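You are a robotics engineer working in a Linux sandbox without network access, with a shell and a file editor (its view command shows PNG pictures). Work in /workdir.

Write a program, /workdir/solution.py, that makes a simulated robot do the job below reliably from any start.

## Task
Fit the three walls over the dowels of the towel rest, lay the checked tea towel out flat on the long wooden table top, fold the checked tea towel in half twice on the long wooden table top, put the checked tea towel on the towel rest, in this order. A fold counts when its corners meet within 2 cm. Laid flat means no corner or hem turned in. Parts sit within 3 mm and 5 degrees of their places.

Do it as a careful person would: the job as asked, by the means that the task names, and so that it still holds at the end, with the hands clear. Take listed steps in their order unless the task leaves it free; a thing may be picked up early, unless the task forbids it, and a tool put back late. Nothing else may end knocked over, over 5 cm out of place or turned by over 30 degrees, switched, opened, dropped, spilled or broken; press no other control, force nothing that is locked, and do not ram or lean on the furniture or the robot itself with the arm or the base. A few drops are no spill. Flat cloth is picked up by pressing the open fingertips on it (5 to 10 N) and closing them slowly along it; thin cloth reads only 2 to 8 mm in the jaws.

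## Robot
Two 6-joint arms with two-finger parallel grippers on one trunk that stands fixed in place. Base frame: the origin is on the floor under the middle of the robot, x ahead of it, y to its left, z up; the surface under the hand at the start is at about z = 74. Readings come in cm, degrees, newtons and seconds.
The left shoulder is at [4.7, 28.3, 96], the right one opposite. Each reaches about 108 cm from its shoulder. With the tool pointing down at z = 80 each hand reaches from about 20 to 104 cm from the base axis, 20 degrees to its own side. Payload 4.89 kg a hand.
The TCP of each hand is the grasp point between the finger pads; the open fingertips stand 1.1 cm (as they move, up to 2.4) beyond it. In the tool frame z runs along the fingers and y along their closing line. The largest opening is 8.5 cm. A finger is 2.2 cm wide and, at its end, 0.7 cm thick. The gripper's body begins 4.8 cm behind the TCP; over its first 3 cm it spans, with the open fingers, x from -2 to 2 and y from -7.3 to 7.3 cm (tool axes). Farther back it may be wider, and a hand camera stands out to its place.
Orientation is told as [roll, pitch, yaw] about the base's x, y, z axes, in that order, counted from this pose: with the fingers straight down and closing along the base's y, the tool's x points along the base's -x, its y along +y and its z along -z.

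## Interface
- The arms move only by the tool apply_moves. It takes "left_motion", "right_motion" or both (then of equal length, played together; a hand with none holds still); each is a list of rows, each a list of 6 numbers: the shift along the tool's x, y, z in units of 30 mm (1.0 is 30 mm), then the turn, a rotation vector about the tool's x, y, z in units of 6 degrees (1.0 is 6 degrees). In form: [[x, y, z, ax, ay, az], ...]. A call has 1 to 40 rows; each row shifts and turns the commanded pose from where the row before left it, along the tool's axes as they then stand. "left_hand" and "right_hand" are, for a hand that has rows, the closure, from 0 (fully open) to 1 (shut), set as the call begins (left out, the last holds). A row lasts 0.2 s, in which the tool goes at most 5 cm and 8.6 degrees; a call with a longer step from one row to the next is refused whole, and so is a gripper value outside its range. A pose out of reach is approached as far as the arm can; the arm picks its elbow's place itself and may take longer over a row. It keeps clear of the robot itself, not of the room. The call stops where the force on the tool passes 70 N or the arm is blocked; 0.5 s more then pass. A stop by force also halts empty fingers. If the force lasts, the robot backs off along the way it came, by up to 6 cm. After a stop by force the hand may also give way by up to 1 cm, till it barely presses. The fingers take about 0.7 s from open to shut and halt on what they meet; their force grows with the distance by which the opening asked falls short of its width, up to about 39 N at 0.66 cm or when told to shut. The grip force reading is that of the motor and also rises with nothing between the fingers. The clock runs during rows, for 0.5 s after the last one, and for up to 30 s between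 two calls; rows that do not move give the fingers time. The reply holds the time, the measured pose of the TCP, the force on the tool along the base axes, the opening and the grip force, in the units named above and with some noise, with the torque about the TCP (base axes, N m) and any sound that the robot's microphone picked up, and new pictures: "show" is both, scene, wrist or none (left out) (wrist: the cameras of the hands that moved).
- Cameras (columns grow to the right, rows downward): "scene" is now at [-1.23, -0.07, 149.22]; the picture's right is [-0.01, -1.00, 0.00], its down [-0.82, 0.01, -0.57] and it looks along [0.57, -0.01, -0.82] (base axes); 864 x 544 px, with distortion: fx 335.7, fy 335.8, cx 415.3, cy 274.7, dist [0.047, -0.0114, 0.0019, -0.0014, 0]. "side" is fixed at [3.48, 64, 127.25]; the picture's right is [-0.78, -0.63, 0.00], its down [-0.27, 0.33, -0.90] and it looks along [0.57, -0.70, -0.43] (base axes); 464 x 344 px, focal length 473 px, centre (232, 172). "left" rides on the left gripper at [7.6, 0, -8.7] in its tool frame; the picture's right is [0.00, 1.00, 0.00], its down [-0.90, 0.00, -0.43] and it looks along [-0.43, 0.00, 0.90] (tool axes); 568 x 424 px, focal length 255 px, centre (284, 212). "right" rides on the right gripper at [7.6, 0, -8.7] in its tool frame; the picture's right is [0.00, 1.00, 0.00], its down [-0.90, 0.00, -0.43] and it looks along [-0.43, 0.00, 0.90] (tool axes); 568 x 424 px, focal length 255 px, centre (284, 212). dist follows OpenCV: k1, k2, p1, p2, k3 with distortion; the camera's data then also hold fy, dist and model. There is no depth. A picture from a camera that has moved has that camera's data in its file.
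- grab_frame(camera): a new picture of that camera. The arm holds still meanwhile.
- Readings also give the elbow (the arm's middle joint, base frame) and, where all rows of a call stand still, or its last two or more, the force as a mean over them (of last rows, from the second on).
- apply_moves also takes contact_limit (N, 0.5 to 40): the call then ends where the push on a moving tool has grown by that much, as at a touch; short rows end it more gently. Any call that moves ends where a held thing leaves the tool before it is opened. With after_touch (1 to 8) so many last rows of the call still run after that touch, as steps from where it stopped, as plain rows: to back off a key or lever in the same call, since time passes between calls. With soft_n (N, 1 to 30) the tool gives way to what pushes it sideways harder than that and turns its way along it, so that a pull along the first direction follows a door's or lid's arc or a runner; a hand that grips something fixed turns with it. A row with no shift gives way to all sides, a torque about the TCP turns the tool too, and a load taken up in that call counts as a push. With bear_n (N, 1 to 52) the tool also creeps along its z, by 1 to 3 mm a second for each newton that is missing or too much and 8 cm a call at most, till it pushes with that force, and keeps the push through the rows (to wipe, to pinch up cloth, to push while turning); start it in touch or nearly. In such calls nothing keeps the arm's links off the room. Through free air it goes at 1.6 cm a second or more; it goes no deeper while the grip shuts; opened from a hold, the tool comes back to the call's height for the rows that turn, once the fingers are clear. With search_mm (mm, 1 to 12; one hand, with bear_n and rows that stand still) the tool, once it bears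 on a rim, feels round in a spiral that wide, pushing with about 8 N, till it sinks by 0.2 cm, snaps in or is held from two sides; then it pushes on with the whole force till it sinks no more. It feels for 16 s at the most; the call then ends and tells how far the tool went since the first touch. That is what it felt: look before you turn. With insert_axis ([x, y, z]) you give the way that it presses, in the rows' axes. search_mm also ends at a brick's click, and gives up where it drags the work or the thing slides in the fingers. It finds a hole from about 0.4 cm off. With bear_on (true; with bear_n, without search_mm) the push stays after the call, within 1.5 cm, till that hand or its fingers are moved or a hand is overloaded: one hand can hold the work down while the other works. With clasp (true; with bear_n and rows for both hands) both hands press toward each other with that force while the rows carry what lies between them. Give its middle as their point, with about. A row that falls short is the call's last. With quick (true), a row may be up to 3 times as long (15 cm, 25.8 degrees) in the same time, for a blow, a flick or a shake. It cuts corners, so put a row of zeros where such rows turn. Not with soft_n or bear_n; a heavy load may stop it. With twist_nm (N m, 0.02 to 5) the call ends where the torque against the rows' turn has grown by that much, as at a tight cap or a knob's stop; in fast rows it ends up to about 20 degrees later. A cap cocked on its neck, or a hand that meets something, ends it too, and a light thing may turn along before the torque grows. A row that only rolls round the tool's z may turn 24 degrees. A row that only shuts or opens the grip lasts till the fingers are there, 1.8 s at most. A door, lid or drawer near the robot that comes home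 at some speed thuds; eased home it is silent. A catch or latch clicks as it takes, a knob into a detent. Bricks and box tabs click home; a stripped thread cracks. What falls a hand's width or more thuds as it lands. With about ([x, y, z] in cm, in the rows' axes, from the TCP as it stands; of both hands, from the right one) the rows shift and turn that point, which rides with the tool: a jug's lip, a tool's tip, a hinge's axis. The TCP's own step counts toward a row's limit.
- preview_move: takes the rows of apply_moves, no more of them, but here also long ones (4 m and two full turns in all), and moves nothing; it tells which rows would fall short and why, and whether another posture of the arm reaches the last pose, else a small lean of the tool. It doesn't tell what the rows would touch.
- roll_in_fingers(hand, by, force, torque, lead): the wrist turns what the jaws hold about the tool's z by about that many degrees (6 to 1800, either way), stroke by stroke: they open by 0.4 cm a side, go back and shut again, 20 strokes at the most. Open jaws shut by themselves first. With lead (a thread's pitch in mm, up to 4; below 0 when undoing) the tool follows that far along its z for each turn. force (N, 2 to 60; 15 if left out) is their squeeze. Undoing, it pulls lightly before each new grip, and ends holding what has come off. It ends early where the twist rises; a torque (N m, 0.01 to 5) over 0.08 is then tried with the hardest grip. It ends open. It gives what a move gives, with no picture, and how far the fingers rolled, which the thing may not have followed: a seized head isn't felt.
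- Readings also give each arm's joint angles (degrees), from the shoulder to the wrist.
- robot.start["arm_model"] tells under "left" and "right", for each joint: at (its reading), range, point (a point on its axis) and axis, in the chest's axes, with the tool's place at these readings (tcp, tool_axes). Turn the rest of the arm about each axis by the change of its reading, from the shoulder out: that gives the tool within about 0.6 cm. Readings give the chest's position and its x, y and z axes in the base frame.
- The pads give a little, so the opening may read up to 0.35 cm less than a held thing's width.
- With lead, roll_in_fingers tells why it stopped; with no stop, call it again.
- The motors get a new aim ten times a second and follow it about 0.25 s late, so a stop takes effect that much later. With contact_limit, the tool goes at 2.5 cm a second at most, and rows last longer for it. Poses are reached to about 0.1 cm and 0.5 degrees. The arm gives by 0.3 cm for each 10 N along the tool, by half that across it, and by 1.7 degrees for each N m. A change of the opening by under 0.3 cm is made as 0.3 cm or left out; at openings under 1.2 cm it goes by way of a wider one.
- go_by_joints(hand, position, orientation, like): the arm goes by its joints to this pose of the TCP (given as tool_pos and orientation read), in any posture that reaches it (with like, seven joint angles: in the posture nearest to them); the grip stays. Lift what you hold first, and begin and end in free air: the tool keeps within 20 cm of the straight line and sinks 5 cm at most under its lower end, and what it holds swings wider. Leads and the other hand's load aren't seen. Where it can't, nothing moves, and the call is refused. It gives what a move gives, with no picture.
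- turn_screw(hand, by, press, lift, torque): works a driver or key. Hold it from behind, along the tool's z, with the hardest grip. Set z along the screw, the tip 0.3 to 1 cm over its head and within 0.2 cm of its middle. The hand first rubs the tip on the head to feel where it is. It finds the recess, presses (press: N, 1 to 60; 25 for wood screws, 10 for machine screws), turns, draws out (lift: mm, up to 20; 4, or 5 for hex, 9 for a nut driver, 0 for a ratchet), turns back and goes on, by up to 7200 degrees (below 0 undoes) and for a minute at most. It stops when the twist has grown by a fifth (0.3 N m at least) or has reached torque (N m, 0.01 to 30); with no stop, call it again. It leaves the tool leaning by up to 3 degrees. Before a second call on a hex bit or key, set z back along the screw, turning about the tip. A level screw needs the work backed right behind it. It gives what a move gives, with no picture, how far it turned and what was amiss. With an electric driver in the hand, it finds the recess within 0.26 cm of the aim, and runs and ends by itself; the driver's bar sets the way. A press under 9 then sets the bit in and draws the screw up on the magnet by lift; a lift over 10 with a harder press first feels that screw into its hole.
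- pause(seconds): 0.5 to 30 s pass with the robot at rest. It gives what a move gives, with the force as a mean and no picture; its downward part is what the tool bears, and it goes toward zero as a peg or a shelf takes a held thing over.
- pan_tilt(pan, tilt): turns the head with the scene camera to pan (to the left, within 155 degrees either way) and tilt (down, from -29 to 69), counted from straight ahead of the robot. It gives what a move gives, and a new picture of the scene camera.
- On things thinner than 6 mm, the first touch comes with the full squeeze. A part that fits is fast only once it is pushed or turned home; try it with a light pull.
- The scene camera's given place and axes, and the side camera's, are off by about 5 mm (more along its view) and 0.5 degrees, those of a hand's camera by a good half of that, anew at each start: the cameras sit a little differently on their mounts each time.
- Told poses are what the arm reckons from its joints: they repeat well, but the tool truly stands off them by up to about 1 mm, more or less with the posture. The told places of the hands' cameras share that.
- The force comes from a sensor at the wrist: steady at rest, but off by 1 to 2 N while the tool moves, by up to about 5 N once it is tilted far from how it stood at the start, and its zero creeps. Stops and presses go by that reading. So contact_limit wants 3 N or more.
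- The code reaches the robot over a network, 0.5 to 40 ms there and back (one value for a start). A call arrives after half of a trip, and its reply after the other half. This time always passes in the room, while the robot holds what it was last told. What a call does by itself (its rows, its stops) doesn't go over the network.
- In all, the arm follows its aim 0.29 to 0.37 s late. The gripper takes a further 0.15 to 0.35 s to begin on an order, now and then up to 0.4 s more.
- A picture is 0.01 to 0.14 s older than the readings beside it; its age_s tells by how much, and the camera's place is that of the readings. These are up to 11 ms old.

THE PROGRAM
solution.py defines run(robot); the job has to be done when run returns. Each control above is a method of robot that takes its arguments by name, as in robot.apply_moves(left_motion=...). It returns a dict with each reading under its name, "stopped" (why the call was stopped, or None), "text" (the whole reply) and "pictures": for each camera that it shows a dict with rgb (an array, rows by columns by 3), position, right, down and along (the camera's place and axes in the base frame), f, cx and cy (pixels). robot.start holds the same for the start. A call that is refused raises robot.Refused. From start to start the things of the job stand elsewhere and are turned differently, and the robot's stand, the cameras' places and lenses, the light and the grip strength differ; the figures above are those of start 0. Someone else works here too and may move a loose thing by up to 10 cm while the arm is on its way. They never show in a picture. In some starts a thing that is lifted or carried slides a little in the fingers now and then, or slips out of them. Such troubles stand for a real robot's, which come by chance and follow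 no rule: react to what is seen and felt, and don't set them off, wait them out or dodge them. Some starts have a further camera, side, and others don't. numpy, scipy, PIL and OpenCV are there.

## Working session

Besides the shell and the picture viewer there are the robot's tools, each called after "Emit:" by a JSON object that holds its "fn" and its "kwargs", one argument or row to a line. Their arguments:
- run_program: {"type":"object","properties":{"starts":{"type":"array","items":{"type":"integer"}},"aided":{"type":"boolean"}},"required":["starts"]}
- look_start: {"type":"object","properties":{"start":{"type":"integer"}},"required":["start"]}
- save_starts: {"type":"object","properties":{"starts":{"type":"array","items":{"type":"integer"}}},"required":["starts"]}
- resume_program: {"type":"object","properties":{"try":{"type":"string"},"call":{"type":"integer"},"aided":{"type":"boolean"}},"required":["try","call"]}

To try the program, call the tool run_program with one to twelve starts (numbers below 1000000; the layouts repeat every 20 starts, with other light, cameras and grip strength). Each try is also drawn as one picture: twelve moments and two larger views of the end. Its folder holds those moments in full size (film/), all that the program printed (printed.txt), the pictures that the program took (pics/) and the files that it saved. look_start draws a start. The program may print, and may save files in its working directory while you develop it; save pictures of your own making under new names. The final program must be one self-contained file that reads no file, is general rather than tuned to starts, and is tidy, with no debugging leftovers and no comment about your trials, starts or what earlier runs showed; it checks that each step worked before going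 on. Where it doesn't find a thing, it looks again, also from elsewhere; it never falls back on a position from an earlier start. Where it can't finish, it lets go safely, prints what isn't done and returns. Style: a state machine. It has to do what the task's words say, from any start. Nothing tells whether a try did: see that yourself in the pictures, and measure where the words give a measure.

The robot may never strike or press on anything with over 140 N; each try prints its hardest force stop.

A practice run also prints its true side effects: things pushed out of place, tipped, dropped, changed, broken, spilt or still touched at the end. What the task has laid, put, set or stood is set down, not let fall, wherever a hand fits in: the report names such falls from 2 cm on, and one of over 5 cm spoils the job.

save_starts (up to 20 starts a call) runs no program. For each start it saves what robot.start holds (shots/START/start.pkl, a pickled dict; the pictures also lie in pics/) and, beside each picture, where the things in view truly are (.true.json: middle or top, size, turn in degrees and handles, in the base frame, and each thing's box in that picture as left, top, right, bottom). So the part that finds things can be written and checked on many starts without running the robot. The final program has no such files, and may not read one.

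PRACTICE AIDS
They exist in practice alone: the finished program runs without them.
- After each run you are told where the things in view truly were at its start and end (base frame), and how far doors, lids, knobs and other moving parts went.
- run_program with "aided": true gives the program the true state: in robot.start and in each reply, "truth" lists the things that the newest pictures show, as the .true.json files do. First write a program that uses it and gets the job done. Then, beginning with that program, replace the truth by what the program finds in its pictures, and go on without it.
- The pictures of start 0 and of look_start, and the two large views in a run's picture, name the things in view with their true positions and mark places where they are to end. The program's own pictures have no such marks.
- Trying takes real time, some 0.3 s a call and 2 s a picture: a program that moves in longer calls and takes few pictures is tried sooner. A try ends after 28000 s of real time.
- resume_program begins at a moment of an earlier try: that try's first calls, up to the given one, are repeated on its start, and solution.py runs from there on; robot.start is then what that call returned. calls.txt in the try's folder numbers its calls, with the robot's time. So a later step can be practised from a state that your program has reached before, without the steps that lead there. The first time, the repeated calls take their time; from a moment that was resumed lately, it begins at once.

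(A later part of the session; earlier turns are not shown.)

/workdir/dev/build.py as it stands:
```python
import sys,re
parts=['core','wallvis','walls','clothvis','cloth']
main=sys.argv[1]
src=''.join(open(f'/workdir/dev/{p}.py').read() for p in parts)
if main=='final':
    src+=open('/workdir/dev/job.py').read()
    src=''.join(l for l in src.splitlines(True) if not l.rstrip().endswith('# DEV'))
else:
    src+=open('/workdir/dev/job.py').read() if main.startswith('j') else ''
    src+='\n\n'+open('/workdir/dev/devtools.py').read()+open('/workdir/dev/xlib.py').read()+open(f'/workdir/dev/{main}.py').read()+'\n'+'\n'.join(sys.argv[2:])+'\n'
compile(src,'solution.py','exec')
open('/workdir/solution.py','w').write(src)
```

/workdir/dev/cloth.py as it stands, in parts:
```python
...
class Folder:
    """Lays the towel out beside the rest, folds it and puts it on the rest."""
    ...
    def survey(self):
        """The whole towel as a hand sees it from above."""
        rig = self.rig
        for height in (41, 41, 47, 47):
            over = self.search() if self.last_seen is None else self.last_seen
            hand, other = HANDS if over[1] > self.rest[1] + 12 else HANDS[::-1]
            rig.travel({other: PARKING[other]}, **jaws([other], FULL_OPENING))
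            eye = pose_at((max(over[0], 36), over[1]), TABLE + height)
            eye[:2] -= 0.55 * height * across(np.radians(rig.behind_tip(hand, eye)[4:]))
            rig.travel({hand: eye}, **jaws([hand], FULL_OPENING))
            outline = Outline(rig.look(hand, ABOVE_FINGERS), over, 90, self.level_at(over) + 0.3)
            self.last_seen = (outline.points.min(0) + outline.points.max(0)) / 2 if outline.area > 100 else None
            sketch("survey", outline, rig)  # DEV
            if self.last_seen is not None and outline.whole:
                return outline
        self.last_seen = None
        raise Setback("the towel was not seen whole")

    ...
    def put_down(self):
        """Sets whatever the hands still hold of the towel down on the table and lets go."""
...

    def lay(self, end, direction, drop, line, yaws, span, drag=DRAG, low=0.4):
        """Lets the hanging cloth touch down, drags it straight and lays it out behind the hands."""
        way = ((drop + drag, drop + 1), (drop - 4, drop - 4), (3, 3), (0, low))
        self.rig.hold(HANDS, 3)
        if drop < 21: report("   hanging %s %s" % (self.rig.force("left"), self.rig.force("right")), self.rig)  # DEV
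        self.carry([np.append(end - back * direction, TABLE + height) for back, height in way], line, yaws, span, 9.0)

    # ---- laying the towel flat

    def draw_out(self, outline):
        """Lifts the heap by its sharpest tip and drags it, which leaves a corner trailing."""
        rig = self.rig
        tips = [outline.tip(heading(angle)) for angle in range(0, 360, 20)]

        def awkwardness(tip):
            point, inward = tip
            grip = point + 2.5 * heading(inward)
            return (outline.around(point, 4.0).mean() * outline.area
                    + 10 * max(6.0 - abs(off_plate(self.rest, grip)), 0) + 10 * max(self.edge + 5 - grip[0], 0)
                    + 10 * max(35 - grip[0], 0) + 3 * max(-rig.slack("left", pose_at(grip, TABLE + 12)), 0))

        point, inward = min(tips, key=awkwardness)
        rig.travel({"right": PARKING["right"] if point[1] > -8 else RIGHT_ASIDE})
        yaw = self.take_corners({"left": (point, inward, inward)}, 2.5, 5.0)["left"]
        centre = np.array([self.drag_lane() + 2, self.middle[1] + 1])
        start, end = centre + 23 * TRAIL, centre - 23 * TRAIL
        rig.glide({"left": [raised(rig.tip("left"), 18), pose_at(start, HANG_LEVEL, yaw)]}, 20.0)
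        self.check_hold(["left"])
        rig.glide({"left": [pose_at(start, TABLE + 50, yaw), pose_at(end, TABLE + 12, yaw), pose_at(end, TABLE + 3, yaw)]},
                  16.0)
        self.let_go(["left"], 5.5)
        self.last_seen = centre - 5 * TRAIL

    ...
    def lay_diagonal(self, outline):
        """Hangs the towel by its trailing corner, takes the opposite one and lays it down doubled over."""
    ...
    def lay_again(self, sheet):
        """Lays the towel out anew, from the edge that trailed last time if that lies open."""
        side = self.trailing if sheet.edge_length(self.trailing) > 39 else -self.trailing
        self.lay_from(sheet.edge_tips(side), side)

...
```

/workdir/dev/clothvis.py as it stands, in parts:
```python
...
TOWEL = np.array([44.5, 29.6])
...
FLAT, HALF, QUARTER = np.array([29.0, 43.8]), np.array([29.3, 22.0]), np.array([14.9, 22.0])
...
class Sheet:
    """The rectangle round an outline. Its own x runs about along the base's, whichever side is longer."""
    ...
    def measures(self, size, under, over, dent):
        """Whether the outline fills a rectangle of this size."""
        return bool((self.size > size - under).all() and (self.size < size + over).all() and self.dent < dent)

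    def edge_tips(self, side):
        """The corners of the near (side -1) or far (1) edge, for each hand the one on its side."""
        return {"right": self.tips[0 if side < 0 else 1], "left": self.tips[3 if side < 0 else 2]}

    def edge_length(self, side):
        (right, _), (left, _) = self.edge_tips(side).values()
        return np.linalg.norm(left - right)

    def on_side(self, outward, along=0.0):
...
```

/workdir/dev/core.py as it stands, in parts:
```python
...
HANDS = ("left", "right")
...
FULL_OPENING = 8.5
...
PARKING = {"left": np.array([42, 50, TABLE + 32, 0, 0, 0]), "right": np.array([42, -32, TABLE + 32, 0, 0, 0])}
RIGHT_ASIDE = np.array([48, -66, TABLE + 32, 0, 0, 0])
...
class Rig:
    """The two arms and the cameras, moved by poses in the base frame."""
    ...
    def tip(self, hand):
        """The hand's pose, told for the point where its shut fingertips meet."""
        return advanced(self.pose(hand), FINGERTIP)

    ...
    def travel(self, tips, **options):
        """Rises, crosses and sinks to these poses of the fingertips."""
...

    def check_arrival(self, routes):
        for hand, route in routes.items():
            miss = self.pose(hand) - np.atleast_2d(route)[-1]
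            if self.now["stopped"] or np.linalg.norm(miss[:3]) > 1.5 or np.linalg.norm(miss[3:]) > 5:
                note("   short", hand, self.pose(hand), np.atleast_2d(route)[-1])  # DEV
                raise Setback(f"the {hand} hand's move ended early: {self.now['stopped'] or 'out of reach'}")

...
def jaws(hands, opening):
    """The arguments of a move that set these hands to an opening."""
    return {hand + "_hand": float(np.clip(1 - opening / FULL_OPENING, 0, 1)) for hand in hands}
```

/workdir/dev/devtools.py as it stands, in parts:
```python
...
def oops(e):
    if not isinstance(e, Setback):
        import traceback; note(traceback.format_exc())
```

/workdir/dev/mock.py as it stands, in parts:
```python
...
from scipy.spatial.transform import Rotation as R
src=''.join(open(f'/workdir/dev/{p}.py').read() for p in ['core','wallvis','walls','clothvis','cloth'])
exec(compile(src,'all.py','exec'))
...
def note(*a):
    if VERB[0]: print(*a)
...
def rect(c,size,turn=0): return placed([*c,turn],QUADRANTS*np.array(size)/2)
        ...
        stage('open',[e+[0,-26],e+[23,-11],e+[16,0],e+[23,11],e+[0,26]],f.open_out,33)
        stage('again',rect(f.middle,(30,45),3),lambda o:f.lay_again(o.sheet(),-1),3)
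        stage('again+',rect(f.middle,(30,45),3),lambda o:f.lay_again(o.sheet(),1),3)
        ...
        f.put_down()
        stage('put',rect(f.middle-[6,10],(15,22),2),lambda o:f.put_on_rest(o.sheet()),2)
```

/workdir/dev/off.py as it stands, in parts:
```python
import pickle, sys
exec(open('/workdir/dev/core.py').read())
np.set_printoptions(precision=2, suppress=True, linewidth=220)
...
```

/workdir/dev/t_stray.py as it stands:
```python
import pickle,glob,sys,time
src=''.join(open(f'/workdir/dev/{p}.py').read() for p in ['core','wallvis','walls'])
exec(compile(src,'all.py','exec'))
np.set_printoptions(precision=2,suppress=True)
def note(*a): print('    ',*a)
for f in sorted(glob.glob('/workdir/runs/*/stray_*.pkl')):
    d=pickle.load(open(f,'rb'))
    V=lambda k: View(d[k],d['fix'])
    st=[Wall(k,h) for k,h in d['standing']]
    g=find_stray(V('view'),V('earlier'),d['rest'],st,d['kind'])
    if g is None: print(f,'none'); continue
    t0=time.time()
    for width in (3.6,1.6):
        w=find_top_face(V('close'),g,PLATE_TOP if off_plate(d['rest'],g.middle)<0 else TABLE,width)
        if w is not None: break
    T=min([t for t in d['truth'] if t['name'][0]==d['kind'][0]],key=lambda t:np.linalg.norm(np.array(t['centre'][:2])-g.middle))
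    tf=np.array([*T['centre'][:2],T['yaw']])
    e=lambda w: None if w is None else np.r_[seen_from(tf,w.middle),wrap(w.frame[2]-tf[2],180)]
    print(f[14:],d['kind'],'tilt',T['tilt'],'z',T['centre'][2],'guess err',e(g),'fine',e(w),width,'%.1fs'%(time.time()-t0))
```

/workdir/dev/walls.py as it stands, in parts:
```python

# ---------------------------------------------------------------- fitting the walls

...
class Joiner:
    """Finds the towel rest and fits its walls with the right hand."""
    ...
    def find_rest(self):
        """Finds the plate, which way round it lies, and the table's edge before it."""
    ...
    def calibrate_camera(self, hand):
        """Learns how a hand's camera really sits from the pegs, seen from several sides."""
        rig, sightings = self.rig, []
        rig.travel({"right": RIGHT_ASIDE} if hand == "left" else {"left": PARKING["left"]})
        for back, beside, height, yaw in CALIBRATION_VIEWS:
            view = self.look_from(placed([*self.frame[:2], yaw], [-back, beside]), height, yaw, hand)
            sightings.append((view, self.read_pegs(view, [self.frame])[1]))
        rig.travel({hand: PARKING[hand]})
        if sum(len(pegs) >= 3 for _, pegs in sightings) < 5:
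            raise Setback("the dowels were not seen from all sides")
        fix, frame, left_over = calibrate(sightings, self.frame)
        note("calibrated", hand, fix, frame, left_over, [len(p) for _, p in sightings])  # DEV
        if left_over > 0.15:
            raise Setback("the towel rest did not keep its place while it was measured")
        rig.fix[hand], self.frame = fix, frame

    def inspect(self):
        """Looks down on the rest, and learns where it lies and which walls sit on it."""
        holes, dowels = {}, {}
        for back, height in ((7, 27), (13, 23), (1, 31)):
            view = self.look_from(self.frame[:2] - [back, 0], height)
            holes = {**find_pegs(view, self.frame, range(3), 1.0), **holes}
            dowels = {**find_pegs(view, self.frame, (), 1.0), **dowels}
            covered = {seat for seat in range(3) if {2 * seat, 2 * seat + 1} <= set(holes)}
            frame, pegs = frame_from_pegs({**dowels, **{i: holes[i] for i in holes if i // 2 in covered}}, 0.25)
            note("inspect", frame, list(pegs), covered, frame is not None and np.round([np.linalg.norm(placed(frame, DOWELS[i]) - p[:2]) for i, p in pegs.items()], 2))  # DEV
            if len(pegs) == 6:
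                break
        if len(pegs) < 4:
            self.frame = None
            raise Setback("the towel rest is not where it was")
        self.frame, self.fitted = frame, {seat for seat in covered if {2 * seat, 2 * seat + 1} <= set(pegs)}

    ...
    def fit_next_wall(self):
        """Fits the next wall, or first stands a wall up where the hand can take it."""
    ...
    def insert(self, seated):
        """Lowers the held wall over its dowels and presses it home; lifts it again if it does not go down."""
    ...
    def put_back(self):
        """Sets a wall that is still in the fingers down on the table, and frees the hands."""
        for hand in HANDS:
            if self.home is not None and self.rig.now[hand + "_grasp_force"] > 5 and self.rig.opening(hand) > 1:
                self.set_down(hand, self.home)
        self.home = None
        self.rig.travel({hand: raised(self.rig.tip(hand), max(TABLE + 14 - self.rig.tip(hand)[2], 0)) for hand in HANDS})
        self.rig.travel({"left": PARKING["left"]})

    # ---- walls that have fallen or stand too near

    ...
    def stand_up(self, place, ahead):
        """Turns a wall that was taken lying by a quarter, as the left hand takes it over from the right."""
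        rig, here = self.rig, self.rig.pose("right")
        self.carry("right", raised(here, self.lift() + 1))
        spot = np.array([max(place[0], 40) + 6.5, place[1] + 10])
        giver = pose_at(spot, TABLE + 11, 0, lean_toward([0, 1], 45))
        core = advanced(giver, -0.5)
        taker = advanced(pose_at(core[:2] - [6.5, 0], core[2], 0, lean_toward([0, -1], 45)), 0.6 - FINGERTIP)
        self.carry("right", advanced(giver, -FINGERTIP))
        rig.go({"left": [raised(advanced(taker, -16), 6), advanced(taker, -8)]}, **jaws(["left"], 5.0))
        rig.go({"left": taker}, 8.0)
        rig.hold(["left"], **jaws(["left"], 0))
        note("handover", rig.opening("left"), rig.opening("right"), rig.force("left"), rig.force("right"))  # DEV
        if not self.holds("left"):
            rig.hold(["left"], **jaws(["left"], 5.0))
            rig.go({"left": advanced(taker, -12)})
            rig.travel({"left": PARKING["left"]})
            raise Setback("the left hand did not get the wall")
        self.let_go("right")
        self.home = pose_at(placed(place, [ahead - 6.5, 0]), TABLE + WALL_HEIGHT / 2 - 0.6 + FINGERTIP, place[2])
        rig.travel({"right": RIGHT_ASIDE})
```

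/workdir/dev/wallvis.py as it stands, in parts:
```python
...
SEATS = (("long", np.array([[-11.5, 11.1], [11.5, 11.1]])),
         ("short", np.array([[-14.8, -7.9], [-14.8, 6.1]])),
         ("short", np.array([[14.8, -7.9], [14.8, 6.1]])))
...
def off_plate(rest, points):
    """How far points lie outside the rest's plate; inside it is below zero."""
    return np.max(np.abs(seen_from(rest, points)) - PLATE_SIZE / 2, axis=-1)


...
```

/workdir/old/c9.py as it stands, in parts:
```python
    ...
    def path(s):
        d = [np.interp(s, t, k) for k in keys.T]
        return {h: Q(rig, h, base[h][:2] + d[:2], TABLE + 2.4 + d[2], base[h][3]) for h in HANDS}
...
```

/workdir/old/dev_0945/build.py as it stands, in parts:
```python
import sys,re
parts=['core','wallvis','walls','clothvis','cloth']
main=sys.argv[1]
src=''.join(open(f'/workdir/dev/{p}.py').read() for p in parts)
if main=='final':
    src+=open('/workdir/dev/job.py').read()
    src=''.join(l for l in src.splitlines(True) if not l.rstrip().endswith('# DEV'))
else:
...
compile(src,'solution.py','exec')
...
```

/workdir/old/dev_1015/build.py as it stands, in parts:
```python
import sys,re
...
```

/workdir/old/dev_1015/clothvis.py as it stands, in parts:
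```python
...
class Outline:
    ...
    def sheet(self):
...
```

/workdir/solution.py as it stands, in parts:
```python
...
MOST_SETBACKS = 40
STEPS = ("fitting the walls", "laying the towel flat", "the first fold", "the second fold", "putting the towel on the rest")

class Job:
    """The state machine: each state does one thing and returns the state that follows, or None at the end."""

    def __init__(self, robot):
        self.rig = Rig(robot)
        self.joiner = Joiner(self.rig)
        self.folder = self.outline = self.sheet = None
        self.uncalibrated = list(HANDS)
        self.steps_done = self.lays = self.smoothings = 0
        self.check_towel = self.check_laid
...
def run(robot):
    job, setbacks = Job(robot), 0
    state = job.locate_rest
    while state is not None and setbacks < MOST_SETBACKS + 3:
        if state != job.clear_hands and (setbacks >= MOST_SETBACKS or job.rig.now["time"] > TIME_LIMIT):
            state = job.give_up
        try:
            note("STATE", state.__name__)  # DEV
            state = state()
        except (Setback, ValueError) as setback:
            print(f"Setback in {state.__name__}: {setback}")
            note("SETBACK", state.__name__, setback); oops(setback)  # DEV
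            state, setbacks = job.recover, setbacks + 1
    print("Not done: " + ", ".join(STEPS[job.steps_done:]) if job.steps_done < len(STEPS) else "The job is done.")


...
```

```bash
cd /workdir && cat > dev/job.py <<'EOF'


# ---------------------------------------------------------------- the job

TIME_LIMIT = 3000.0
MOST_SETBACKS = 40
STEPS = ("fitting the walls", "laying the towel flat", "the first fold", "the second fold", "putting the towel on the rest")


class Job:
    """The state machine: each state does one thing and returns the state that follows, or None at the end."""

    def __init__(self, robot):
        self.rig = Rig(robot)
        self.joiner = Joiner(self.rig)
        self.folder = self.outline = self.sheet = None
        self.uncalibrated = list(HANDS)
        self.steps_done = self.lays = self.smoothings = 0
        self.after_survey = self.check_laid
        self.after_setback = self.put_wall_back

    # ---- the walls

    def locate_rest(self):
        if self.joiner.frame is None:
            self.joiner.find_rest()
        return self.calibrate if self.uncalibrated else self.check_walls

    def calibrate(self):
        self.joiner.calibrate_camera(self.uncalibrated[0])
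        self.uncalibrated.pop(0)
        return self.locate_rest

    def check_walls(self):
        self.after_setback = self.put_wall_back
        self.joiner.inspect()
        if len(self.joiner.fitted) < len(SEATS):
            self.steps_done, self.after_survey = 0, self.check_laid
            return self.fit_wall
        self.folder = self.folder or Folder(self.rig, self.joiner.frame, self.joiner.edge)
        self.folder.rest = self.joiner.frame
        self.steps_done = max(self.steps_done, 1)
        return self.clear_hands if self.steps_done == len(STEPS) else self.survey

    def fit_wall(self):
        self.joiner.fit_next_wall()
        return self.check_walls

    # ---- judging the towel

    def survey(self):
        self.after_setback = self.put_towel_down
        self.outline = self.folder.survey()
        self.sheet = Sheet(self.outline)
        note("sheet", self.sheet.size, "dent", float(self.sheet.dent), self.sheet.frame, "area", self.outline.area)  # DEV
        return self.after_survey

    def check_laid(self):
        self.steps_done, self.after_survey = 1, self.check_laid
        if self.smoothings and self.sheet.measures(FLAT, 0.65, 1.8, 1.0):
            self.steps_done = 2
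            return self.fold_across
        if self.smoothings < 2 and self.sheet.measures(FLAT, 1.7, 1.8, 1.9):
            return self.smooth
        if self.lays < 5 and (self.sheet.shows_long_edge(-1) or self.sheet.shows_long_edge(1)):
            return self.lay_again
        return self.draw_out

    def check_half(self):
        if not self.sheet.measures(HALF, 1.2, 1.3, 1.4):
            return self.check_laid
        self.steps_done = 3
        return self.fold_along

    def check_quarter(self):
        if not self.sheet.measures(QUARTER, 1.5, 1.4, 1.4):
            return self.check_laid
        self.steps_done = 4
        return self.put_on_rest

    def check_put(self):
        if off_plate(self.folder.rest, self.sheet.corners).max() > 0 or not self.sheet.measures(QUARTER, 1.8, 1.6, 1.7):
            return self.check_laid
        self.steps_done = 5
        return self.check_walls

    # ---- handling the towel

    def draw_out(self):
        self.lays = self.smoothings = 0
        self.folder.draw_out(self.outline)
        self.after_survey = self.double_over
        return self.survey

    def double_over(self):
        self.after_survey = self.check_laid
        if self.folder.lay_diagonal(self.outline) > TOWEL[0]:
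            self.after_survey = self.open_out
        return self.survey

    def open_out(self):
        self.after_survey = self.check_laid
        self.folder.open_out(self.outline)
        return self.survey

    def lay_again(self):
        self.lays, self.smoothings = self.lays + 1, 0
        self.folder.lay_again(self.sheet)
        return self.survey

    def smooth(self):
        self.smoothings += 1
        self.folder.smooth(self.sheet)
        return self.survey

    def fold_across(self):
        self.lays = self.smoothings = 0
        self.folder.fold_across(self.sheet)
        self.after_survey = self.check_half
        return self.survey

    def fold_along(self):
        self.folder.fold_along(self.sheet)
        self.after_survey = self.check_quarter
        return self.check_walls

    def put_on_rest(self):
        self.folder.put_on_rest(self.sheet)
        self.after_survey = self.check_put
        return self.survey

    # ---- setbacks and the end

    def put_wall_back(self):
        self.joiner.put_back()
        return self.locate_rest

    def put_towel_down(self):
        self.folder.put_down()
        return self.survey

    def give_up(self):
        self.after_setback()
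        return self.clear_hands

    def clear_hands(self):
        self.rig.travel(PARKING, **jaws(HANDS, FULL_OPENING))


def run(robot):
    job, setbacks = Job(robot), 0
    state = job.locate_rest
    while state is not None and setbacks < MOST_SETBACKS + 3:
        if state != job.clear_hands and (setbacks >= MOST_SETBACKS or job.rig.now["time"] > TIME_LIMIT):
            state = job.give_up
        try:
            note("STATE", state.__name__)  # DEV
            state = state()
        except (Setback, ValueError) as setback:
            print(f"Setback in {state.__name__}: {setback}")
            note("SETBACK", state.__name__, setback); oops(setback)  # DEV
            state, setbacks = job.after_setback, setbacks + 1
    print("Not done: " + ", ".join(STEPS[job.steps_done:]) if job.steps_done < len(STEPS) else "The job is done.")
EOF
cat > dev/sub.py <<'EOF'
def sub(path, pairs):
    s=open(path).read()
    for a,b in pairs:
        assert s.count(a)==1,(path,a,s.count(a))
        s=s.replace(a,b)
    open(path,'w').write(s)
EOF
python3 - <<'EOF'
import sys; sys.path.insert(0,'/workdir/dev')
from sub import sub
sub('/workdir/dev/clothvis.py',[('''    def edge_length(self, side):
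        (right, _), (left, _) = self.edge_tips(side).values()
        return np.linalg.norm(left - right)
''','''    def shows_long_edge(self, side):
        """Whether the towel lies roughly open, with a long edge on the near (side -1) or far (1) side."""
        (right, _), (left, _) = self.edge_tips(side).values()
        return 39 < np.linalg.norm(left - right) < 46 and self.outline.area > 750
''')])
sub('/workdir/dev/cloth.py',[('sheet.edge_length(self.trailing) > 39','sheet.shows_long_edge(self.trailing)')])
sub('/workdir/dev/walls.py',[('''        holes, dowels = {}, {}
''','''        self.rig.park("left")
        holes, dowels = {}, {}
'''),
('''        rig.travel({"right": RIGHT_ASIDE} if hand == "left" else {"left": PARKING["left"]})
''','''        rig.park(*(("right", RIGHT_ASIDE) if hand == "left" else ("left",)))
'''),
('''        rig.travel({hand: PARKING[hand]})
''','''        rig.park(hand)
'''),
('''        self.rig.travel({"left": PARKING["left"]})

    # ---- walls that''','''        self.rig.park("left")

    # ---- walls that'''),
('''self.home)
        rig.travel({"left": PARKING["left"]})
''','''self.home)
'''),
('''            rig.travel({"left": PARKING["left"]})
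            raise''','''            rig.park("left")
            raise'''),
('''        rig.travel({"right": RIGHT_ASIDE})''','''        rig.park("right", RIGHT_ASIDE)'''),
])
sub('/workdir/dev/core.py',[('''    def check_arrival(''','''    def park(self, hand, place=None):
        """Takes an empty hand out of the way."""
        place = PARKING[hand] if place is None else place
        if np.linalg.norm((self.tip(hand) - place)[:3]) > 2:
            self.travel({hand: place}, **jaws([hand], FULL_OPENING))

    def check_arrival(''')])
sub('/workdir/dev/cloth.py',[('''            rig.travel({other: PARKING[other]}, **jaws([other], FULL_OPENING))
''','''            rig.park(other)
'''),
('''        rig.travel({"right": PARKING["right"] if point[1] > -8 else RIGHT_ASIDE})
''','''        rig.park("right", None if point[1] > -8 else RIGHT_ASIDE)
''')])
sub('/workdir/dev/walls.py',[('''        rig.park(*(("right", RIGHT_ASIDE) if hand == "left" else ("left",)))
''','''        if hand == "left":
            rig.park("right", RIGHT_ASIDE)
        else:
            rig.park("left")
''')])
s=open('/workdir/dev/mock.py').read()
s=s.replace("o.sheet()","Sheet(o)").replace("f.lay_again(Sheet(o),-1)","f.lay_again(Sheet(o))").replace("f.lay_again(Sheet(o),1)","f.lay_again(Sheet(o))").replace("rect(f.middle-[6,10],(15,22),2)","rect([max(edge+13,43)+4,f.middle[1]-10],(15,22),2)")
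open('/workdir/dev/mock.py','w').write(s)
EOF
python3 dev/mock.py 0,1,10,19 && python3 dev/mock.py 1 v | sed -n '/== along/,$p' | cut -c1-170
```

```text
0 edge 28.125 middle [51.9 21.2] rest [ 59.5 -20.5 -85. ]
   draw ok 26 s
   diag ok 46 s
   open ok 38 s
   again ok 33 s
   again+ ok 35 s
   smooth ok 30 s
   across ok 29 s
   along ok 39 s
   put ok 42 s
1 edge 19.425 middle [49.8 25.6] rest [ 50.6 -16.2 -89. ]
   draw ok 26 s
   diag ok 46 s
   open ok 40 s
   again ok 35 s
   again+ ok 36 s
   smooth ok 30 s
   across ok 29 s
   along ok 39 s
   put ok 41 s
10 edge 49.575 middle [68.8 26.8] rest [ 80.9 -15.   84. ]
   draw ok 26 s
   diag ok 46 s
   open ok 38 s
   again ok 36 s
   again+ ok 36 s
   smooth ok 32 s
   across ok 29 s
   along ok 39 s
   put ok 43 s
19 edge 29.1 middle [52.9 24.1] rest [ 59.2 -17.7  91. ]
   draw ok 26 s
   diag ok 46 s
   open ok 38 s
   again ok 35 s
   again+ ok 35 s
   smooth ok 30 s
   across ok 29 s
   along ok 39 s
   put ok 42 s
== along
   244.8 [13] [63.9  4.8 88.6  0.   0.   0. ] [ 42. -32. 106.   0.   0.   0.] {'right_hand': 0.0}
   247.3 [10] [ 49.8  15.3 115.    0.    0.    0. ] [ 42. -32. 106.   0.   0.   0.] {'left_hand': 0.0}
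   251.6 [19, 19] [ 49.2  31.4  82.6 -88.1 -42.   -1.4] [50.1  5.1 84.  91.9  0.   0. ] {'right_hand': 0.0}
   253.3 [6] [ 49.2  31.4  82.6 -88.1 -42.   -1.4] [50.1  5.1 74.8 91.9  0.   0. ] {'right_hand': 0.47058823529411764}
   255.2 [7] [ 49.2  31.4  82.6 -88.1 -42.   -1.4] [50.1  5.1 74.8 91.9  0.   0. ] {'bear_n': 7.0}
   255.9 [1] [ 49.2  31.4  82.6 -88.1 -42.   -1.4] [50.1  5.1 74.8 91.9  0.   0. ] {'bear_n': 7.0, 'right_hand': 0.7352941176470589}
   256.6 [1] [ 49.2  31.4  82.6 -88.1 -42.   -1.4] [50.1  5.1 74.8 91.9  0.   0. ] {'bear_n': 7.0, 'right_hand': 1.0}
   257.5 [2] [ 49.2  31.4  82.6 -88.1 -42.   -1.4] [50.1  5.1 76.8 91.9  0.   0. ] {'right_hand': 1.0}
   pinched 4.5 () [('right', 0.3, 0.1)]
   260.0 [10] [ 49.2  31.4  82.6 -88.1 -42.   -1.4] [ 50.    8.4  88.   91.9 -42.   -1.4] {}
   262.5 [10] [ 49.5  22.3  75.5 -88.1 -42.   -1.4] [ 50.    8.4  88.   91.9 -42.   -1.4] {'left_hand': 0.4117647058823529}
   263.2 [1] [ 49.5  22.3  75.5 -88.1 -42.   -1.4] [ 50.    8.4  88.   91.9 -42.   -1.4] {'left_hand': 0.7058823529411764}
   263.9 [1] [ 49.5  22.3  75.5 -88.1 -42.   -1.4] [ 50.    8.4  88.   91.9 -42.   -1.4] {'left_hand': 1.0}
   squeezed 0.3 0.0
   266.2 [9, 9] [ 49.5  23.1  87.4 -88.1   0.   -0. ] [50.1  4.4 87.4 91.9  0.   0. ] {}
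   269.1 [12, 12] [ 66.6  24.9  89.6 -90.    0.    0. ] [66.6  6.2 89.6 90.   0.   0. ] {}
   270.2 [3, 3] [ 66.6  24.9  89.6 -90.    0.    0. ] [66.6  6.2 89.6 90.   0.   0. ] {}
   273.9 [16, 16] [ 48.   24.9  75.2 -90.    0.    0. ] [48.   6.2 75.2 90.   0.   0. ] {}
   276.2 [9, 9] [ 47.   24.9  75.2 -90.   -0.  -45. ] [ 47.    6.2  75.2  90.   -0.  -45. ] {}
   278.1 [7, 7] [ 43.   24.9  75.2 -90.   -0.  -45. ] [ 43.    6.2  75.2  90.    0.  -45. ] {}
   278.8 [1, 1] [ 43.   24.9  75.2 -90.   -0.  -45. ] [ 43.    6.2  75.2  90.   -0.  -45. ] {'left_hand': 0.8235294117647058, 'right_hand': 0.8235294117647058}
   280.9 [8, 8] [ 40.   24.9  89.2 -90.   -0.  -45. ] [ 40.    6.2  89.2  90.   -0.  -45. ] {}
   along ok 39 s
   286.8 [27, 27] [ 52.8  34.9  77.  -90.    0.    0. ] [52.8 16.2 77.  90.   0.   0. ] {}
   287.5 [1, 1] [ 52.8  34.9  77.  -90.    0.    0. ] [52.8 16.2 77.  90.   0.   0. ] {'left_hand': 0.3529411764705882, 'right_hand': 0.3529411764705882}
   289.6 [8, 8] [ 52.8  34.9  91.  -90.    0.    0. ] [52.8 16.2 91.  90.   0.   0. ] {}
== put
   293.3 [16, 16] [ 42.  50. 106.   0.   0.   0.] [ 42. -32. 106.   0.   0.   0.] {'left_hand': 0.0, 'right_hand': 0.0}
   296.0 [11] [ 47.   15.5 115.    0.    0.    0. ] [ 42. -32. 106.   0.   0.   0.] {'left_hand': 0.0}
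   300.3 [19, 19] [ 39.3  31.6  82.1 -88.1 -45.   -1.5] [40.7  5.3 84.5 91.9  0.   0. ] {'right_hand': 0.0}
   302.0 [6] [ 39.3  31.6  82.1 -88.1 -45.   -1.5] [40.7  5.3 75.3 91.9  0.   0. ] {'right_hand': 0.47058823529411764}
   303.9 [7] [ 39.3  31.6  82.1 -88.1 -45.   -1.5] [40.7  5.3 75.3 91.9  0.   0. ] {'bear_n': 7.0}
   304.6 [1] [ 39.3  31.6  82.1 -88.1 -45.   -1.5] [40.7  5.3 75.3 91.9  0.   0. ] {'bear_n': 7.0, 'right_hand': 0.7352941176470589}
   305.3 [1] [ 39.3  31.6  82.1 -88.1 -45.   -1.5] [40.7  5.3 75.3 91.9  0.   0. ] {'bear_n': 7.0, 'right_hand': 1.0}
   306.2 [2] [ 39.3  31.6  82.1 -88.1 -45.   -1.5] [40.7  5.3 77.3 91.9  0.   0. ] {'right_hand': 1.0}
   pinched 4.5 () [('right', 0.3, 0.1)]
   308.7 [10] [ 39.3  31.6  82.1 -88.1 -45.   -1.5] [ 40.    9.9  88.2  91.9 -45.   -1.5] {}
   311.4 [11] [ 39.7  20.4  76.6 -88.1 -45.   -1.5] [ 40.    9.9  88.2  91.9 -45.   -1.5] {'left_hand': 0.23529411764705888}
   312.1 [1] [ 39.7  20.4  76.6 -88.1 -45.   -1.5] [ 40.    9.9  88.2  91.9 -45.   -1.5] {'left_hand': 0.7058823529411764}
   312.8 [1] [ 39.7  20.4  76.6 -88.1 -45.   -1.5] [ 40.    9.9  88.2  91.9 -45.   -1.5] {'left_hand': 1.0}
   squeezed 0.3 0.0
   315.1 [9, 9] [ 39.7  20.9  86.8 -88.1   0.    0. ] [40.2  5.3 87.6 91.9  0.   0. ] {}
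   317.6 [10, 10] [ 51.7  21.3  94.  -88.1   0.    0. ] [52.2  5.7 94.  91.9  0.   0. ] {}
   321.5 [17, 17] [ 63.7 -10.3  94.  -89.    0.    0. ] [ 64.  -25.9  94.   91.    0.    0. ] {}
   322.6 [3, 3] [ 63.7 -10.3  94.  -89.    0.    0. ] [ 64.  -25.9  94.   91.    0.    0. ] {}
   326.3 [16, 16] [ 48.7 -10.6  76.2 -89.    0.4 -22. ] [ 49.  -26.2  76.2  91.    0.4 -22. ] {}
   328.2 [7, 7] [ 44.7 -10.6  76.2 -89.    0.4 -22. ] [ 45.  -26.3  76.2  91.    0.4 -22. ] {}
   328.9 [1, 1] [ 44.7 -10.6  76.2 -89.    0.4 -22. ] [ 45.  -26.3  76.2  91.    0.4 -22. ] {'left_hand': 0.5882352941176471, 'right_hand': 0.5882352941176471}
   331.0 [8, 8] [ 43.2 -10.7  90.2 -89.    0.4 -22. ] [ 43.5 -26.3  90.2  91.    0.4 -22. ] {}
   put ok 41 s
```

```bash
cd /workdir && python3 dev/build.py j1
```

```text
(no output)
```

Emit:
{"fn": "run_program", "kwargs": {
  "starts": [40,41,46,50,42,59],
  "aided": true
}}

```text
start 40: the program ran to its end; ended at 912 s after 426 calls; force stops 0; side effects: none; picture: runs/042_start40/film.png
truly, at the start (base frame, cm): towel rest middle [59.5, -20.5, 75.5], turned -85.0 degrees; long wall middle [42.9, -20.7, 75.8], turned -92.0 degrees; short wall middle [38.6, -25.6, 75.8], turned -88.0 degrees; short wall middle [32.8, -13.7, 75.8], turned -99.0 degrees; checked tea towel middle [58.2, 27.0, 76.5], its own corners [[62.2, 36.5, 76.3], [50.5, 26.9, 75.8], [50.6, 21.5, 77.7], [67.2, 25.5, 74.1]], 21% lying open; long wooden table top top [64.0, 10.0, 74.0], turned 90.0 degrees; towel rest top [58.6, -20.6, 75.2], turned -85.0 degrees; descaler box middle [54.5, -48.0, 75.4], turned 0.0 degrees; glove box middle [41.0, -48.0, 75.3], turned 0.0 degrees; sponge box middle [64.0, -55.5, 75.8], turned -90.0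 degrees; scourer box middle [51.5, -56.5, 75.9], turned 0.0 degrees; dish soap box middle [39.0, -56.5, 75.5], turned 0.0 degrees; towel rest leaflet middle [86.9, -10.6, 87.3], turned -89.0 degrees
truly, at the end (base frame, cm): towel rest middle [59.5, -20.5, 75.5], turned -85.0 degrees; long wall middle [70.6, -19.5, 77.0], turned -85.0 degrees; short wall middle [57.4, -5.9, 77.0], turned 5.0 degrees; short wall middle [60.0, -35.3, 77.0], turned 5.0 degrees; checked tea towel middle [56.4, 22.7, 74.3], its own corners [[43.1, 45.8, 74.1], [45.2, 3.6, 76.2], [71.3, 1.3, 74.5], [69.9, 41.1, 74.1]], 92% lying open; long wooden table top top [64.0, 10.0, 74.0], turned 90.0 degrees; towel rest top [58.7, -20.6, 75.2], turned -85.0 degrees; glove box middle [41.0, -48.0, 75.3], turned 0.0 degrees; descaler box middle [54.5, -48.0, 75.4], turned 0.0 degrees; dish soap box middle [39.0, -56.5, 75.5], turned 0.0 degrees; cutlery cup middle [63.5, 67.5, 78.3], turned -90.0 degrees; scourer box middle [51.5, -56.5, 75.9], turned 0.0 degrees; glass tier middle [49.0, 74.8, 76.1], turned -90.0 degrees
truly, parts that move: brown carton left wall turns from 90 (shut) to 0 (open) degrees: 2 at the start, 2 to 2 on the way, 2 at the end; brown carton left bottom flap turns from 90 (shut) to 0 (open) degrees: 0 at the start, 0 to 0 on the way, 0 at the end; brown carton left top flap turns from 90 (shut) to 0 (open) degrees: 0 at the start, 0 to 0 on the way, 0 at the end; brown carton front bottom flap turns from 90 (shut) to 0 (open) degrees: 0 at the start, 0 to 0 on the way, 0 at the end; brown carton front top flap turns from 90 (shut) to 0 (open) degrees: 0 at the start, 0 to 0 on the way, 0 at the end
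Setback in open_out: the towel shows no free flap
Not done: laying the towel flat, the first fold, the second fold, putting the towel on the rest

start 41: the program ran to its end; ended at 914 s after 429 calls; force stops 2, the hardest at 92 N; side effects: none; picture: runs/042_start41/film.png
truly, at the start (base frame, cm): towel rest middle [50.6, -16.2, 75.5], turned -89.0 degrees; long wall middle [33.7, -23.0, 75.8], turned -84.0 degrees; short wall middle [27.5, -26.2, 75.8], turned -91.0 degrees; short wall middle [22.8, -29.7, 75.8], turned -90.0 degrees; checked tea towel middle [49.0, 15.9, 76.1], its own corners [[47.9, 25.1, 76.9], [43.0, 11.6, 74.1], [45.2, 6.5, 75.9], [58.1, 23.8, 74.1]], 23% lying open; long wooden table top top [54.0, 5.0, 74.0], turned 90.0 degrees; towel rest top [49.7, -16.2, 75.2], turned -89.0 degrees; towel rest leaflet middle [76.7, -14.4, 87.3], turned -87.0 degrees; sponge box middle [54.0, -60.5, 75.8], turned -90.0 degrees; descaler box middle [44.5, -53.0, 75.4], turned 0.0 degrees
truly, at the end (base frame, cm): towel rest middle [50.0, -16.3, 75.5], turned -88.0 degrees; long wall middle [61.0, -15.9, 77.0], turned -88.0 degrees; short wall middle [48.6, -1.6, 77.0], turned 2.0 degrees; short wall middle [49.6, -31.2, 77.0], turned 2.0 degrees; checked tea towel middle [49.9, 15.8, 74.2], its own corners [[64.7, 25.9, 74.4], [64.7, 26.8, 74.7], [35.1, 26.7, 74.8], [35.2, 25.9, 74.5]], 51% lying open; long wooden table top top [54.0, 5.0, 74.0], turned 90.0 degrees; towel rest top [49.1, -16.3, 75.2], turned -88.0 degrees; cutlery cup middle [53.5, 62.5, 78.3], turned -90.0 degrees; drying peg middle [53.5, 69.4, 77.4], turned -90.0 degrees; glass tier middle [39.0, 69.8, 76.1], turned -90.0 degrees; descaler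 box middle [44.5, -53.0, 75.4], turned 0.0 degrees; glove box middle [31.0, -53.0, 75.3], turned 0.0 degrees; drying peg middle [53.5, 75.2, 77.4], turned -90.0 degrees; scourer box middle [41.5, -61.5, 75.9], turned 0.0 degrees; sponge box middle [54.0, -60.5, 75.8], turned -90.0 degrees
truly, parts that move: brown carton left top flap turns from 90 (shut) to 0 (open) degrees: 0 at the start, 0 to 0 on the way, 0 at the end; brown carton left wall turns from 90 (shut) to 0 (open) degrees: 2 at the start, 2 to 2 on the way, 2 at the end; brown carton front top flap turns from 90 (shut) to 0 (open) degrees: 0 at the start, 0 to 0 on the way, 0 at the end
Setback in double_over: the left hand's move ended early: stopped in row 26 (right hand): the force on the tool passed its limit at 92 N (the readings are from after the stop); the commanded pose is now the measured one
Setback in double_over: the left hand's move ended early: stopped in row 25 (right hand): the force on the tool passed its limit at 70 N (the readings are from after the stop); the commanded pose is now the measured one
Not done: the first fold, the second fold, putting the towel on the rest

start 46: the program ran to its end; ended at 909 s after 431 calls; force stops 0; side effects: none; picture: runs/042_start46/film.png
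truly, at the start (base frame, cm): towel rest middle [63.9, -26.7, 75.5], turned 89.0 degrees; long wall middle [47.6, -37.3, 75.8], turned -88.0 degrees; short wall middle [43.0, -41.1, 75.8], turned -88.0 degrees; short wall middle [38.4, -35.5, 75.8], turned -85.0 degrees; checked tea towel middle [67.5, 4.6, 76.2], its own corners [[68.3, 15.1, 76.2], [57.4, 0.4, 74.1], [62.6, -2.1, 76.3], [78.1, 10.3, 74.1]], 27% lying open; long wooden table top top [69.0, -10.0, 74.0], turned 90.0 degrees; towel rest top [64.7, -26.7, 75.2], turned 89.0 degrees; descaler box middle [59.5, -68.0, 75.4], turned 0.0 degrees; glove box middle [46.0, -68.0, 75.3], turned 0.0 degrees; scourer box middle [56.5, -76.5, 75.9], turned 0.0 degrees; towel rest leaflet middle [88.5, -17.5, 87.3], turned -90.0 degrees
truly, at the end (base frame, cm): towel rest middle [63.9, -26.7, 75.5], turned 89.0 degrees; long wall middle [52.8, -26.4, 77.0], turned -91.0 degrees; short wall middle [64.5, -41.5, 77.0], turned -1.0 degrees; short wall middle [65.1, -11.9, 77.0], turned -1.0 degrees; checked tea towel middle [60.6, 14.1, 74.4], its own corners [[73.7, 36.8, 74.1], [75.2, -5.0, 74.1], [46.5, -8.1, 74.9], [53.2, 32.4, 74.1]], 83% lying open; long wooden table top top [69.0, -10.0, 74.0], turned 90.0 degrees; towel rest top [64.8, -26.7, 75.2], turned 89.0 degrees; glass tier middle [54.0, 54.8, 76.1], turned -90.0 degrees; cutlery cup middle [68.5, 47.5, 78.3], turned -90.0 degrees; drying peg middle [68.5, 54.4, 77.4], turned -90.0 degrees; drying peg middle [68.5, 60.2, 77.4], turned -90.0 degrees; drying peg middle [68.5, 66.0, 77.4], turned -90.0 degrees
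truly, parts that move: brown carton left bottom flap turns from 90 (shut) to 0 (open) degrees: 0 at the start, 0 to 0 on the way, 0 at the end; brown carton left wall turns from 90 (shut) to 0 (open) degrees: 2 at the start, 2 to 2 on the way, 2 at the end
Setback in double_over: the towel is not where it was seen
Not done: laying the towel flat, the first fold, the second fold, putting the towel on the rest

start 50: the program ran to its end; ended at 842 s after 617 calls; force stops 0; side effects: tea towel on the floor; picture: runs/042_start50/film.png
truly, at the start (base frame, cm): towel rest middle [80.9, -14.9, 75.5], turned 84.0 degrees; long wall middle [62.3, -25.8, 75.8], turned -90.0 degrees; short wall middle [58.5, -27.5, 75.8], turned -89.0 degrees; short wall middle [52.4, -21.6, 75.8], turned -91.0 degrees; checked tea towel middle [73.9, 22.5, 76.0], its own corners [[74.0, 32.3, 76.0], [69.5, 17.6, 74.1], [70.0, 14.9, 77.4], [84.1, 29.1, 74.1]], 23% lying open; long wooden table top top [84.0, 5.0, 74.0], turned 90.0 degrees; towel rest top [81.8, -15.0, 75.2], turned 84.0 degrees; glove box middle [61.0, -53.0, 75.3], turned 0.0 degrees; descaler box middle [74.5, -53.0, 75.4], turned 0.0 degrees; dish soap box middle [59.0, -61.5, 75.5], turned 0.0 degrees; scourer box middle [71.5, -61.5, 75.9], turned 0.0 degrees; sponge box middle [84.0, -60.5, 75.8], turned -90.0 degrees
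truly, at the end (base frame, cm): towel rest middle [80.9, -14.9, 75.5], turned 84.0 degrees; long wall middle [69.9, -13.8, 77.0], turned -96.0 degrees; short wall middle [80.4, -29.8, 77.0], turned -6.0 degrees; short wall middle [83.4, -0.3, 77.0], turned -6.0 degrees; checked tea towel middle [36.9, 8.0, 2.1], its own corners [[42.4, 6.7, 1.4], [33.5, -0.5, 0.2], [38.1, 10.5, 0.1], [37.9, 9.2, 2.8]], 18% lying open; long wooden table top top [84.0, 5.0, 74.0], turned 90.0 degrees; towel rest top [81.8, -15.0, 75.2], turned 84.0 degrees; glove box middle [61.0, -53.0, 75.3], turned 0.0 degrees
truly, parts that move: brown carton left bottom flap turns from 90 (shut) to 0 (open) degrees: 0 at the start, 0 to 0 on the way, 0 at the end; brown carton front bottom flap turns from 90 (shut) to 0 (open) degrees: 0 at the start, 0 to 0 on the way, 0 at the end; brown carton left wall turns from 90 (shut) to 0 (open) degrees: 2 at the start, 2 to 2 on the way, 2 at the end
Setback in survey: the towel was not found
Setback in survey: the towel was not found
Setback in survey: the towel was not found
Setback in survey: the towel was not found
Setback in survey: the towel was not found
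Setback in survey: the towel was not found
Setback in survey: the towel was not found
Setback in survey: the towel was not found
Setback in survey: the towel was not found
Setback in survey: the towel was not found
Setback in survey: the towel was not found
Setback in survey: the towel was not found
Setback in survey: the towel was not found
Setback in survey: the towel was not found
Setback in survey: the towel was not found
Setback in survey: the towel was not found
Setback in survey: the towel was not found
Setback in survey: the towel was not found
Setback in survey: the towel was not found
Setback in survey: the towel was not found
Setback in survey: the towel was not found
Setback in survey: the towel was not found
Setback in survey: the towel was not found
Setback in survey: the towel was not found
Setback in survey: the towel was not found
Setback in survey: the towel was not found
Setback in survey: the towel was not found
Setback in survey: the towel was not found
Setback in survey: the towel was not found
Setback in survey: the towel was not found
Setback in survey: the towel was not found
Setback in survey: the towel was not found
Setback in survey: the towel was not found
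Setback in survey: the towel was not found
Setback in survey: the towel was not found
Setback in survey: the towel was not found
Setback in survey: the towel was not found
Setback in survey: the towel was not found
Setback in survey: the towel was not found
Setback in survey: the towel was not found
Not done: laying the towel flat, the first fold, the second fold, putting the towel on the rest

start 42: the program ran to its end; ended at 920 s after 453 calls; force stops 0; side effects: none; picture: runs/042_start42/film.png
truly, at the start (base frame, cm): towel rest middle [56.3, -27.2, 75.5], turned -90.0 degrees; long wall middle [39.1, -19.4, 75.8], turned -85.0 degrees; short wall middle [33.1, -24.7, 75.8], turned -95.0 degrees; short wall middle [28.0, -31.1, 75.8], turned -94.0 degrees; checked tea towel middle [45.4, 15.3, 76.2], its own corners [[41.1, 25.2, 75.4], [42.3, 8.3, 74.1], [43.6, 5.3, 74.4], [50.9, 24.5, 74.1]], 27% lying open; long wooden table top top [59.0, 0.0, 74.0], turned 90.0 degrees; towel rest top [55.4, -27.2, 75.2], turned -90.0 degrees; towel rest leaflet middle [81.9, -19.2, 87.3], turned -88.0 degrees; descaler box middle [49.5, -58.0, 75.4], turned 0.0 degrees; sponge box middle [59.0, -65.5, 75.8], turned -90.0 degrees; glove box middle [36.0, -58.0, 75.3], turned 0.0 degrees
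truly, at the end (base frame, cm): towel rest middle [56.3, -27.3, 75.5], turned -90.0 degrees; long wall middle [67.4, -27.3, 77.0], turned -90.0 degrees; short wall middle [55.3, -12.6, 77.0], turned 0.0 degrees; short wall middle [55.5, -42.2, 77.0], turned 0.0 degrees; checked tea towel middle [49.5, 12.0, 74.9], its own corners [[60.1, 33.2, 74.1], [42.2, 6.0, 74.7], [38.9, -10.7, 74.3], [53.1, 28.6, 75.2]], 44% lying open; long wooden table top top [59.0, 0.0, 74.0], turned 90.0 degrees; towel rest top [55.4, -27.3, 75.2], turned -90.0 degrees; cutlery cup middle [58.5, 57.5, 78.3], turned -90.0 degrees; glass tier middle [44.0, 64.8, 76.1], turned -90.0 degrees; drying peg middle [58.5, 64.4, 77.4], turned -90.0 degrees; drying peg middle [58.5, 70.2, 77.4], turned -90.0 degrees; glove box middle [36.0, -58.0, 75.3], turned 0.0 degrees; descaler box middle [49.5, -58.0, 75.4], turned 0.0 degrees; drying peg middle [58.5, 76.0, 77.4], turned -90.0 degrees
truly, parts that move: brown carton left top flap turns from 90 (shut) to 0 (open) degrees: 0 at the start, 0 to 0 on the way, 0 at the end; brown carton left wall turns from 90 (shut) to 0 (open) degrees: 2 at the start, 2 to 2 on the way, 2 at the end; brown carton left bottom flap turns from 90 (shut) to 0 (open) degrees: 0 at the start, 0 to 0 on the way, 0 at the end; brown carton front top flap turns from 90 (shut) to 0 (open) degrees: 0 at the start, 0 to 0 on the way, 0 at the end
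Not done: laying the towel flat, the first fold, the second fold, putting the towel on the rest

start 59: the program ran to its end; ended at 909 s after 436 calls; force stops 0; side effects: none; picture: runs/042_start59/film.png
truly, at the start (base frame, cm): towel rest middle [59.3, -17.7, 75.5], turned 91.0 degrees; long wall middle [43.0, -21.2, 75.8], turned -93.0 degrees; short wall middle [38.8, -23.5, 75.8], turned -90.0 degrees; short wall middle [35.4, -23.5, 75.8], turned 91.0 degrees; checked tea towel middle [53.3, 22.9, 76.3], its own corners [[52.3, 33.4, 74.1], [47.5, 18.3, 74.1], [47.9, 16.5, 76.5], [63.2, 26.9, 74.1]], 27% lying open; long wooden table top top [64.0, 5.0, 74.0], turned 90.0 degrees; towel rest top [60.2, -17.7, 75.2], turned 91.0 degrees; towel rest leaflet middle [85.5, -20.7, 87.3], turned -93.0 degrees; descaler box middle [54.5, -53.0, 75.4], turned 0.0 degrees; sponge box middle [64.0, -60.5, 75.8], turned -90.0 degrees; glove box middle [41.0, -53.0, 75.3], turned 0.0 degrees; scourer box middle [51.5, -61.5, 75.9], turned 0.0 degrees
truly, at the end (base frame, cm): towel rest middle [59.2, -17.8, 75.5], turned 91.0 degrees; long wall middle [48.2, -18.1, 77.0], turned -89.0 degrees; short wall middle [60.5, -32.6, 77.0], turned 1.0 degrees; short wall middle [59.7, -3.1, 77.0], turned -179.0 degrees; checked tea towel middle [49.4, 15.2, 74.5], its own corners [[55.7, 25.9, 74.3], [57.2, 25.6, 74.1], [57.1, 25.2, 74.3], [56.0, 25.7, 74.6]], 26% lying open; long wooden table top top [64.0, 5.0, 74.0], turned 90.0 degrees; towel rest top [60.1, -17.8, 75.2], turned 91.0 degrees; glove box middle [41.0, -53.0, 75.3], turned 0.0 degrees; glass tier middle [49.0, 69.8, 76.1], turned -90.0 degrees; cutlery cup middle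 [63.5, 62.5, 78.3], turned -90.0 degrees; descaler box middle [54.5, -53.0, 75.4], turned 0.0 degrees; drying peg middle [63.5, 69.4, 77.4], turned -90.0 degrees; dish soap box middle [39.0, -61.5, 75.5], turned 0.0 degrees; scourer box middle [51.5, -61.5, 75.9], turned 0.0 degrees
truly, parts that move: brown carton left wall turns from 90 (shut) to 0 (open) degrees: 2 at the start, 2 to 2 on the way, 2 at the end; brown carton left bottom flap turns from 90 (shut) to 0 (open) degrees: 0 at the start, 0 to 0 on the way, 0 at the end; brown carton left top flap turns from 90 (shut) to 0 (open) degrees: 0 at the start, 0 to 0 on the way, 0 at the end
Setback in fold_along: the left hand's move ended early: out of reach
Setback in fold_along: the left hand's move ended early: out of reach
Not done: the second fold, putting the towel on the rest
```

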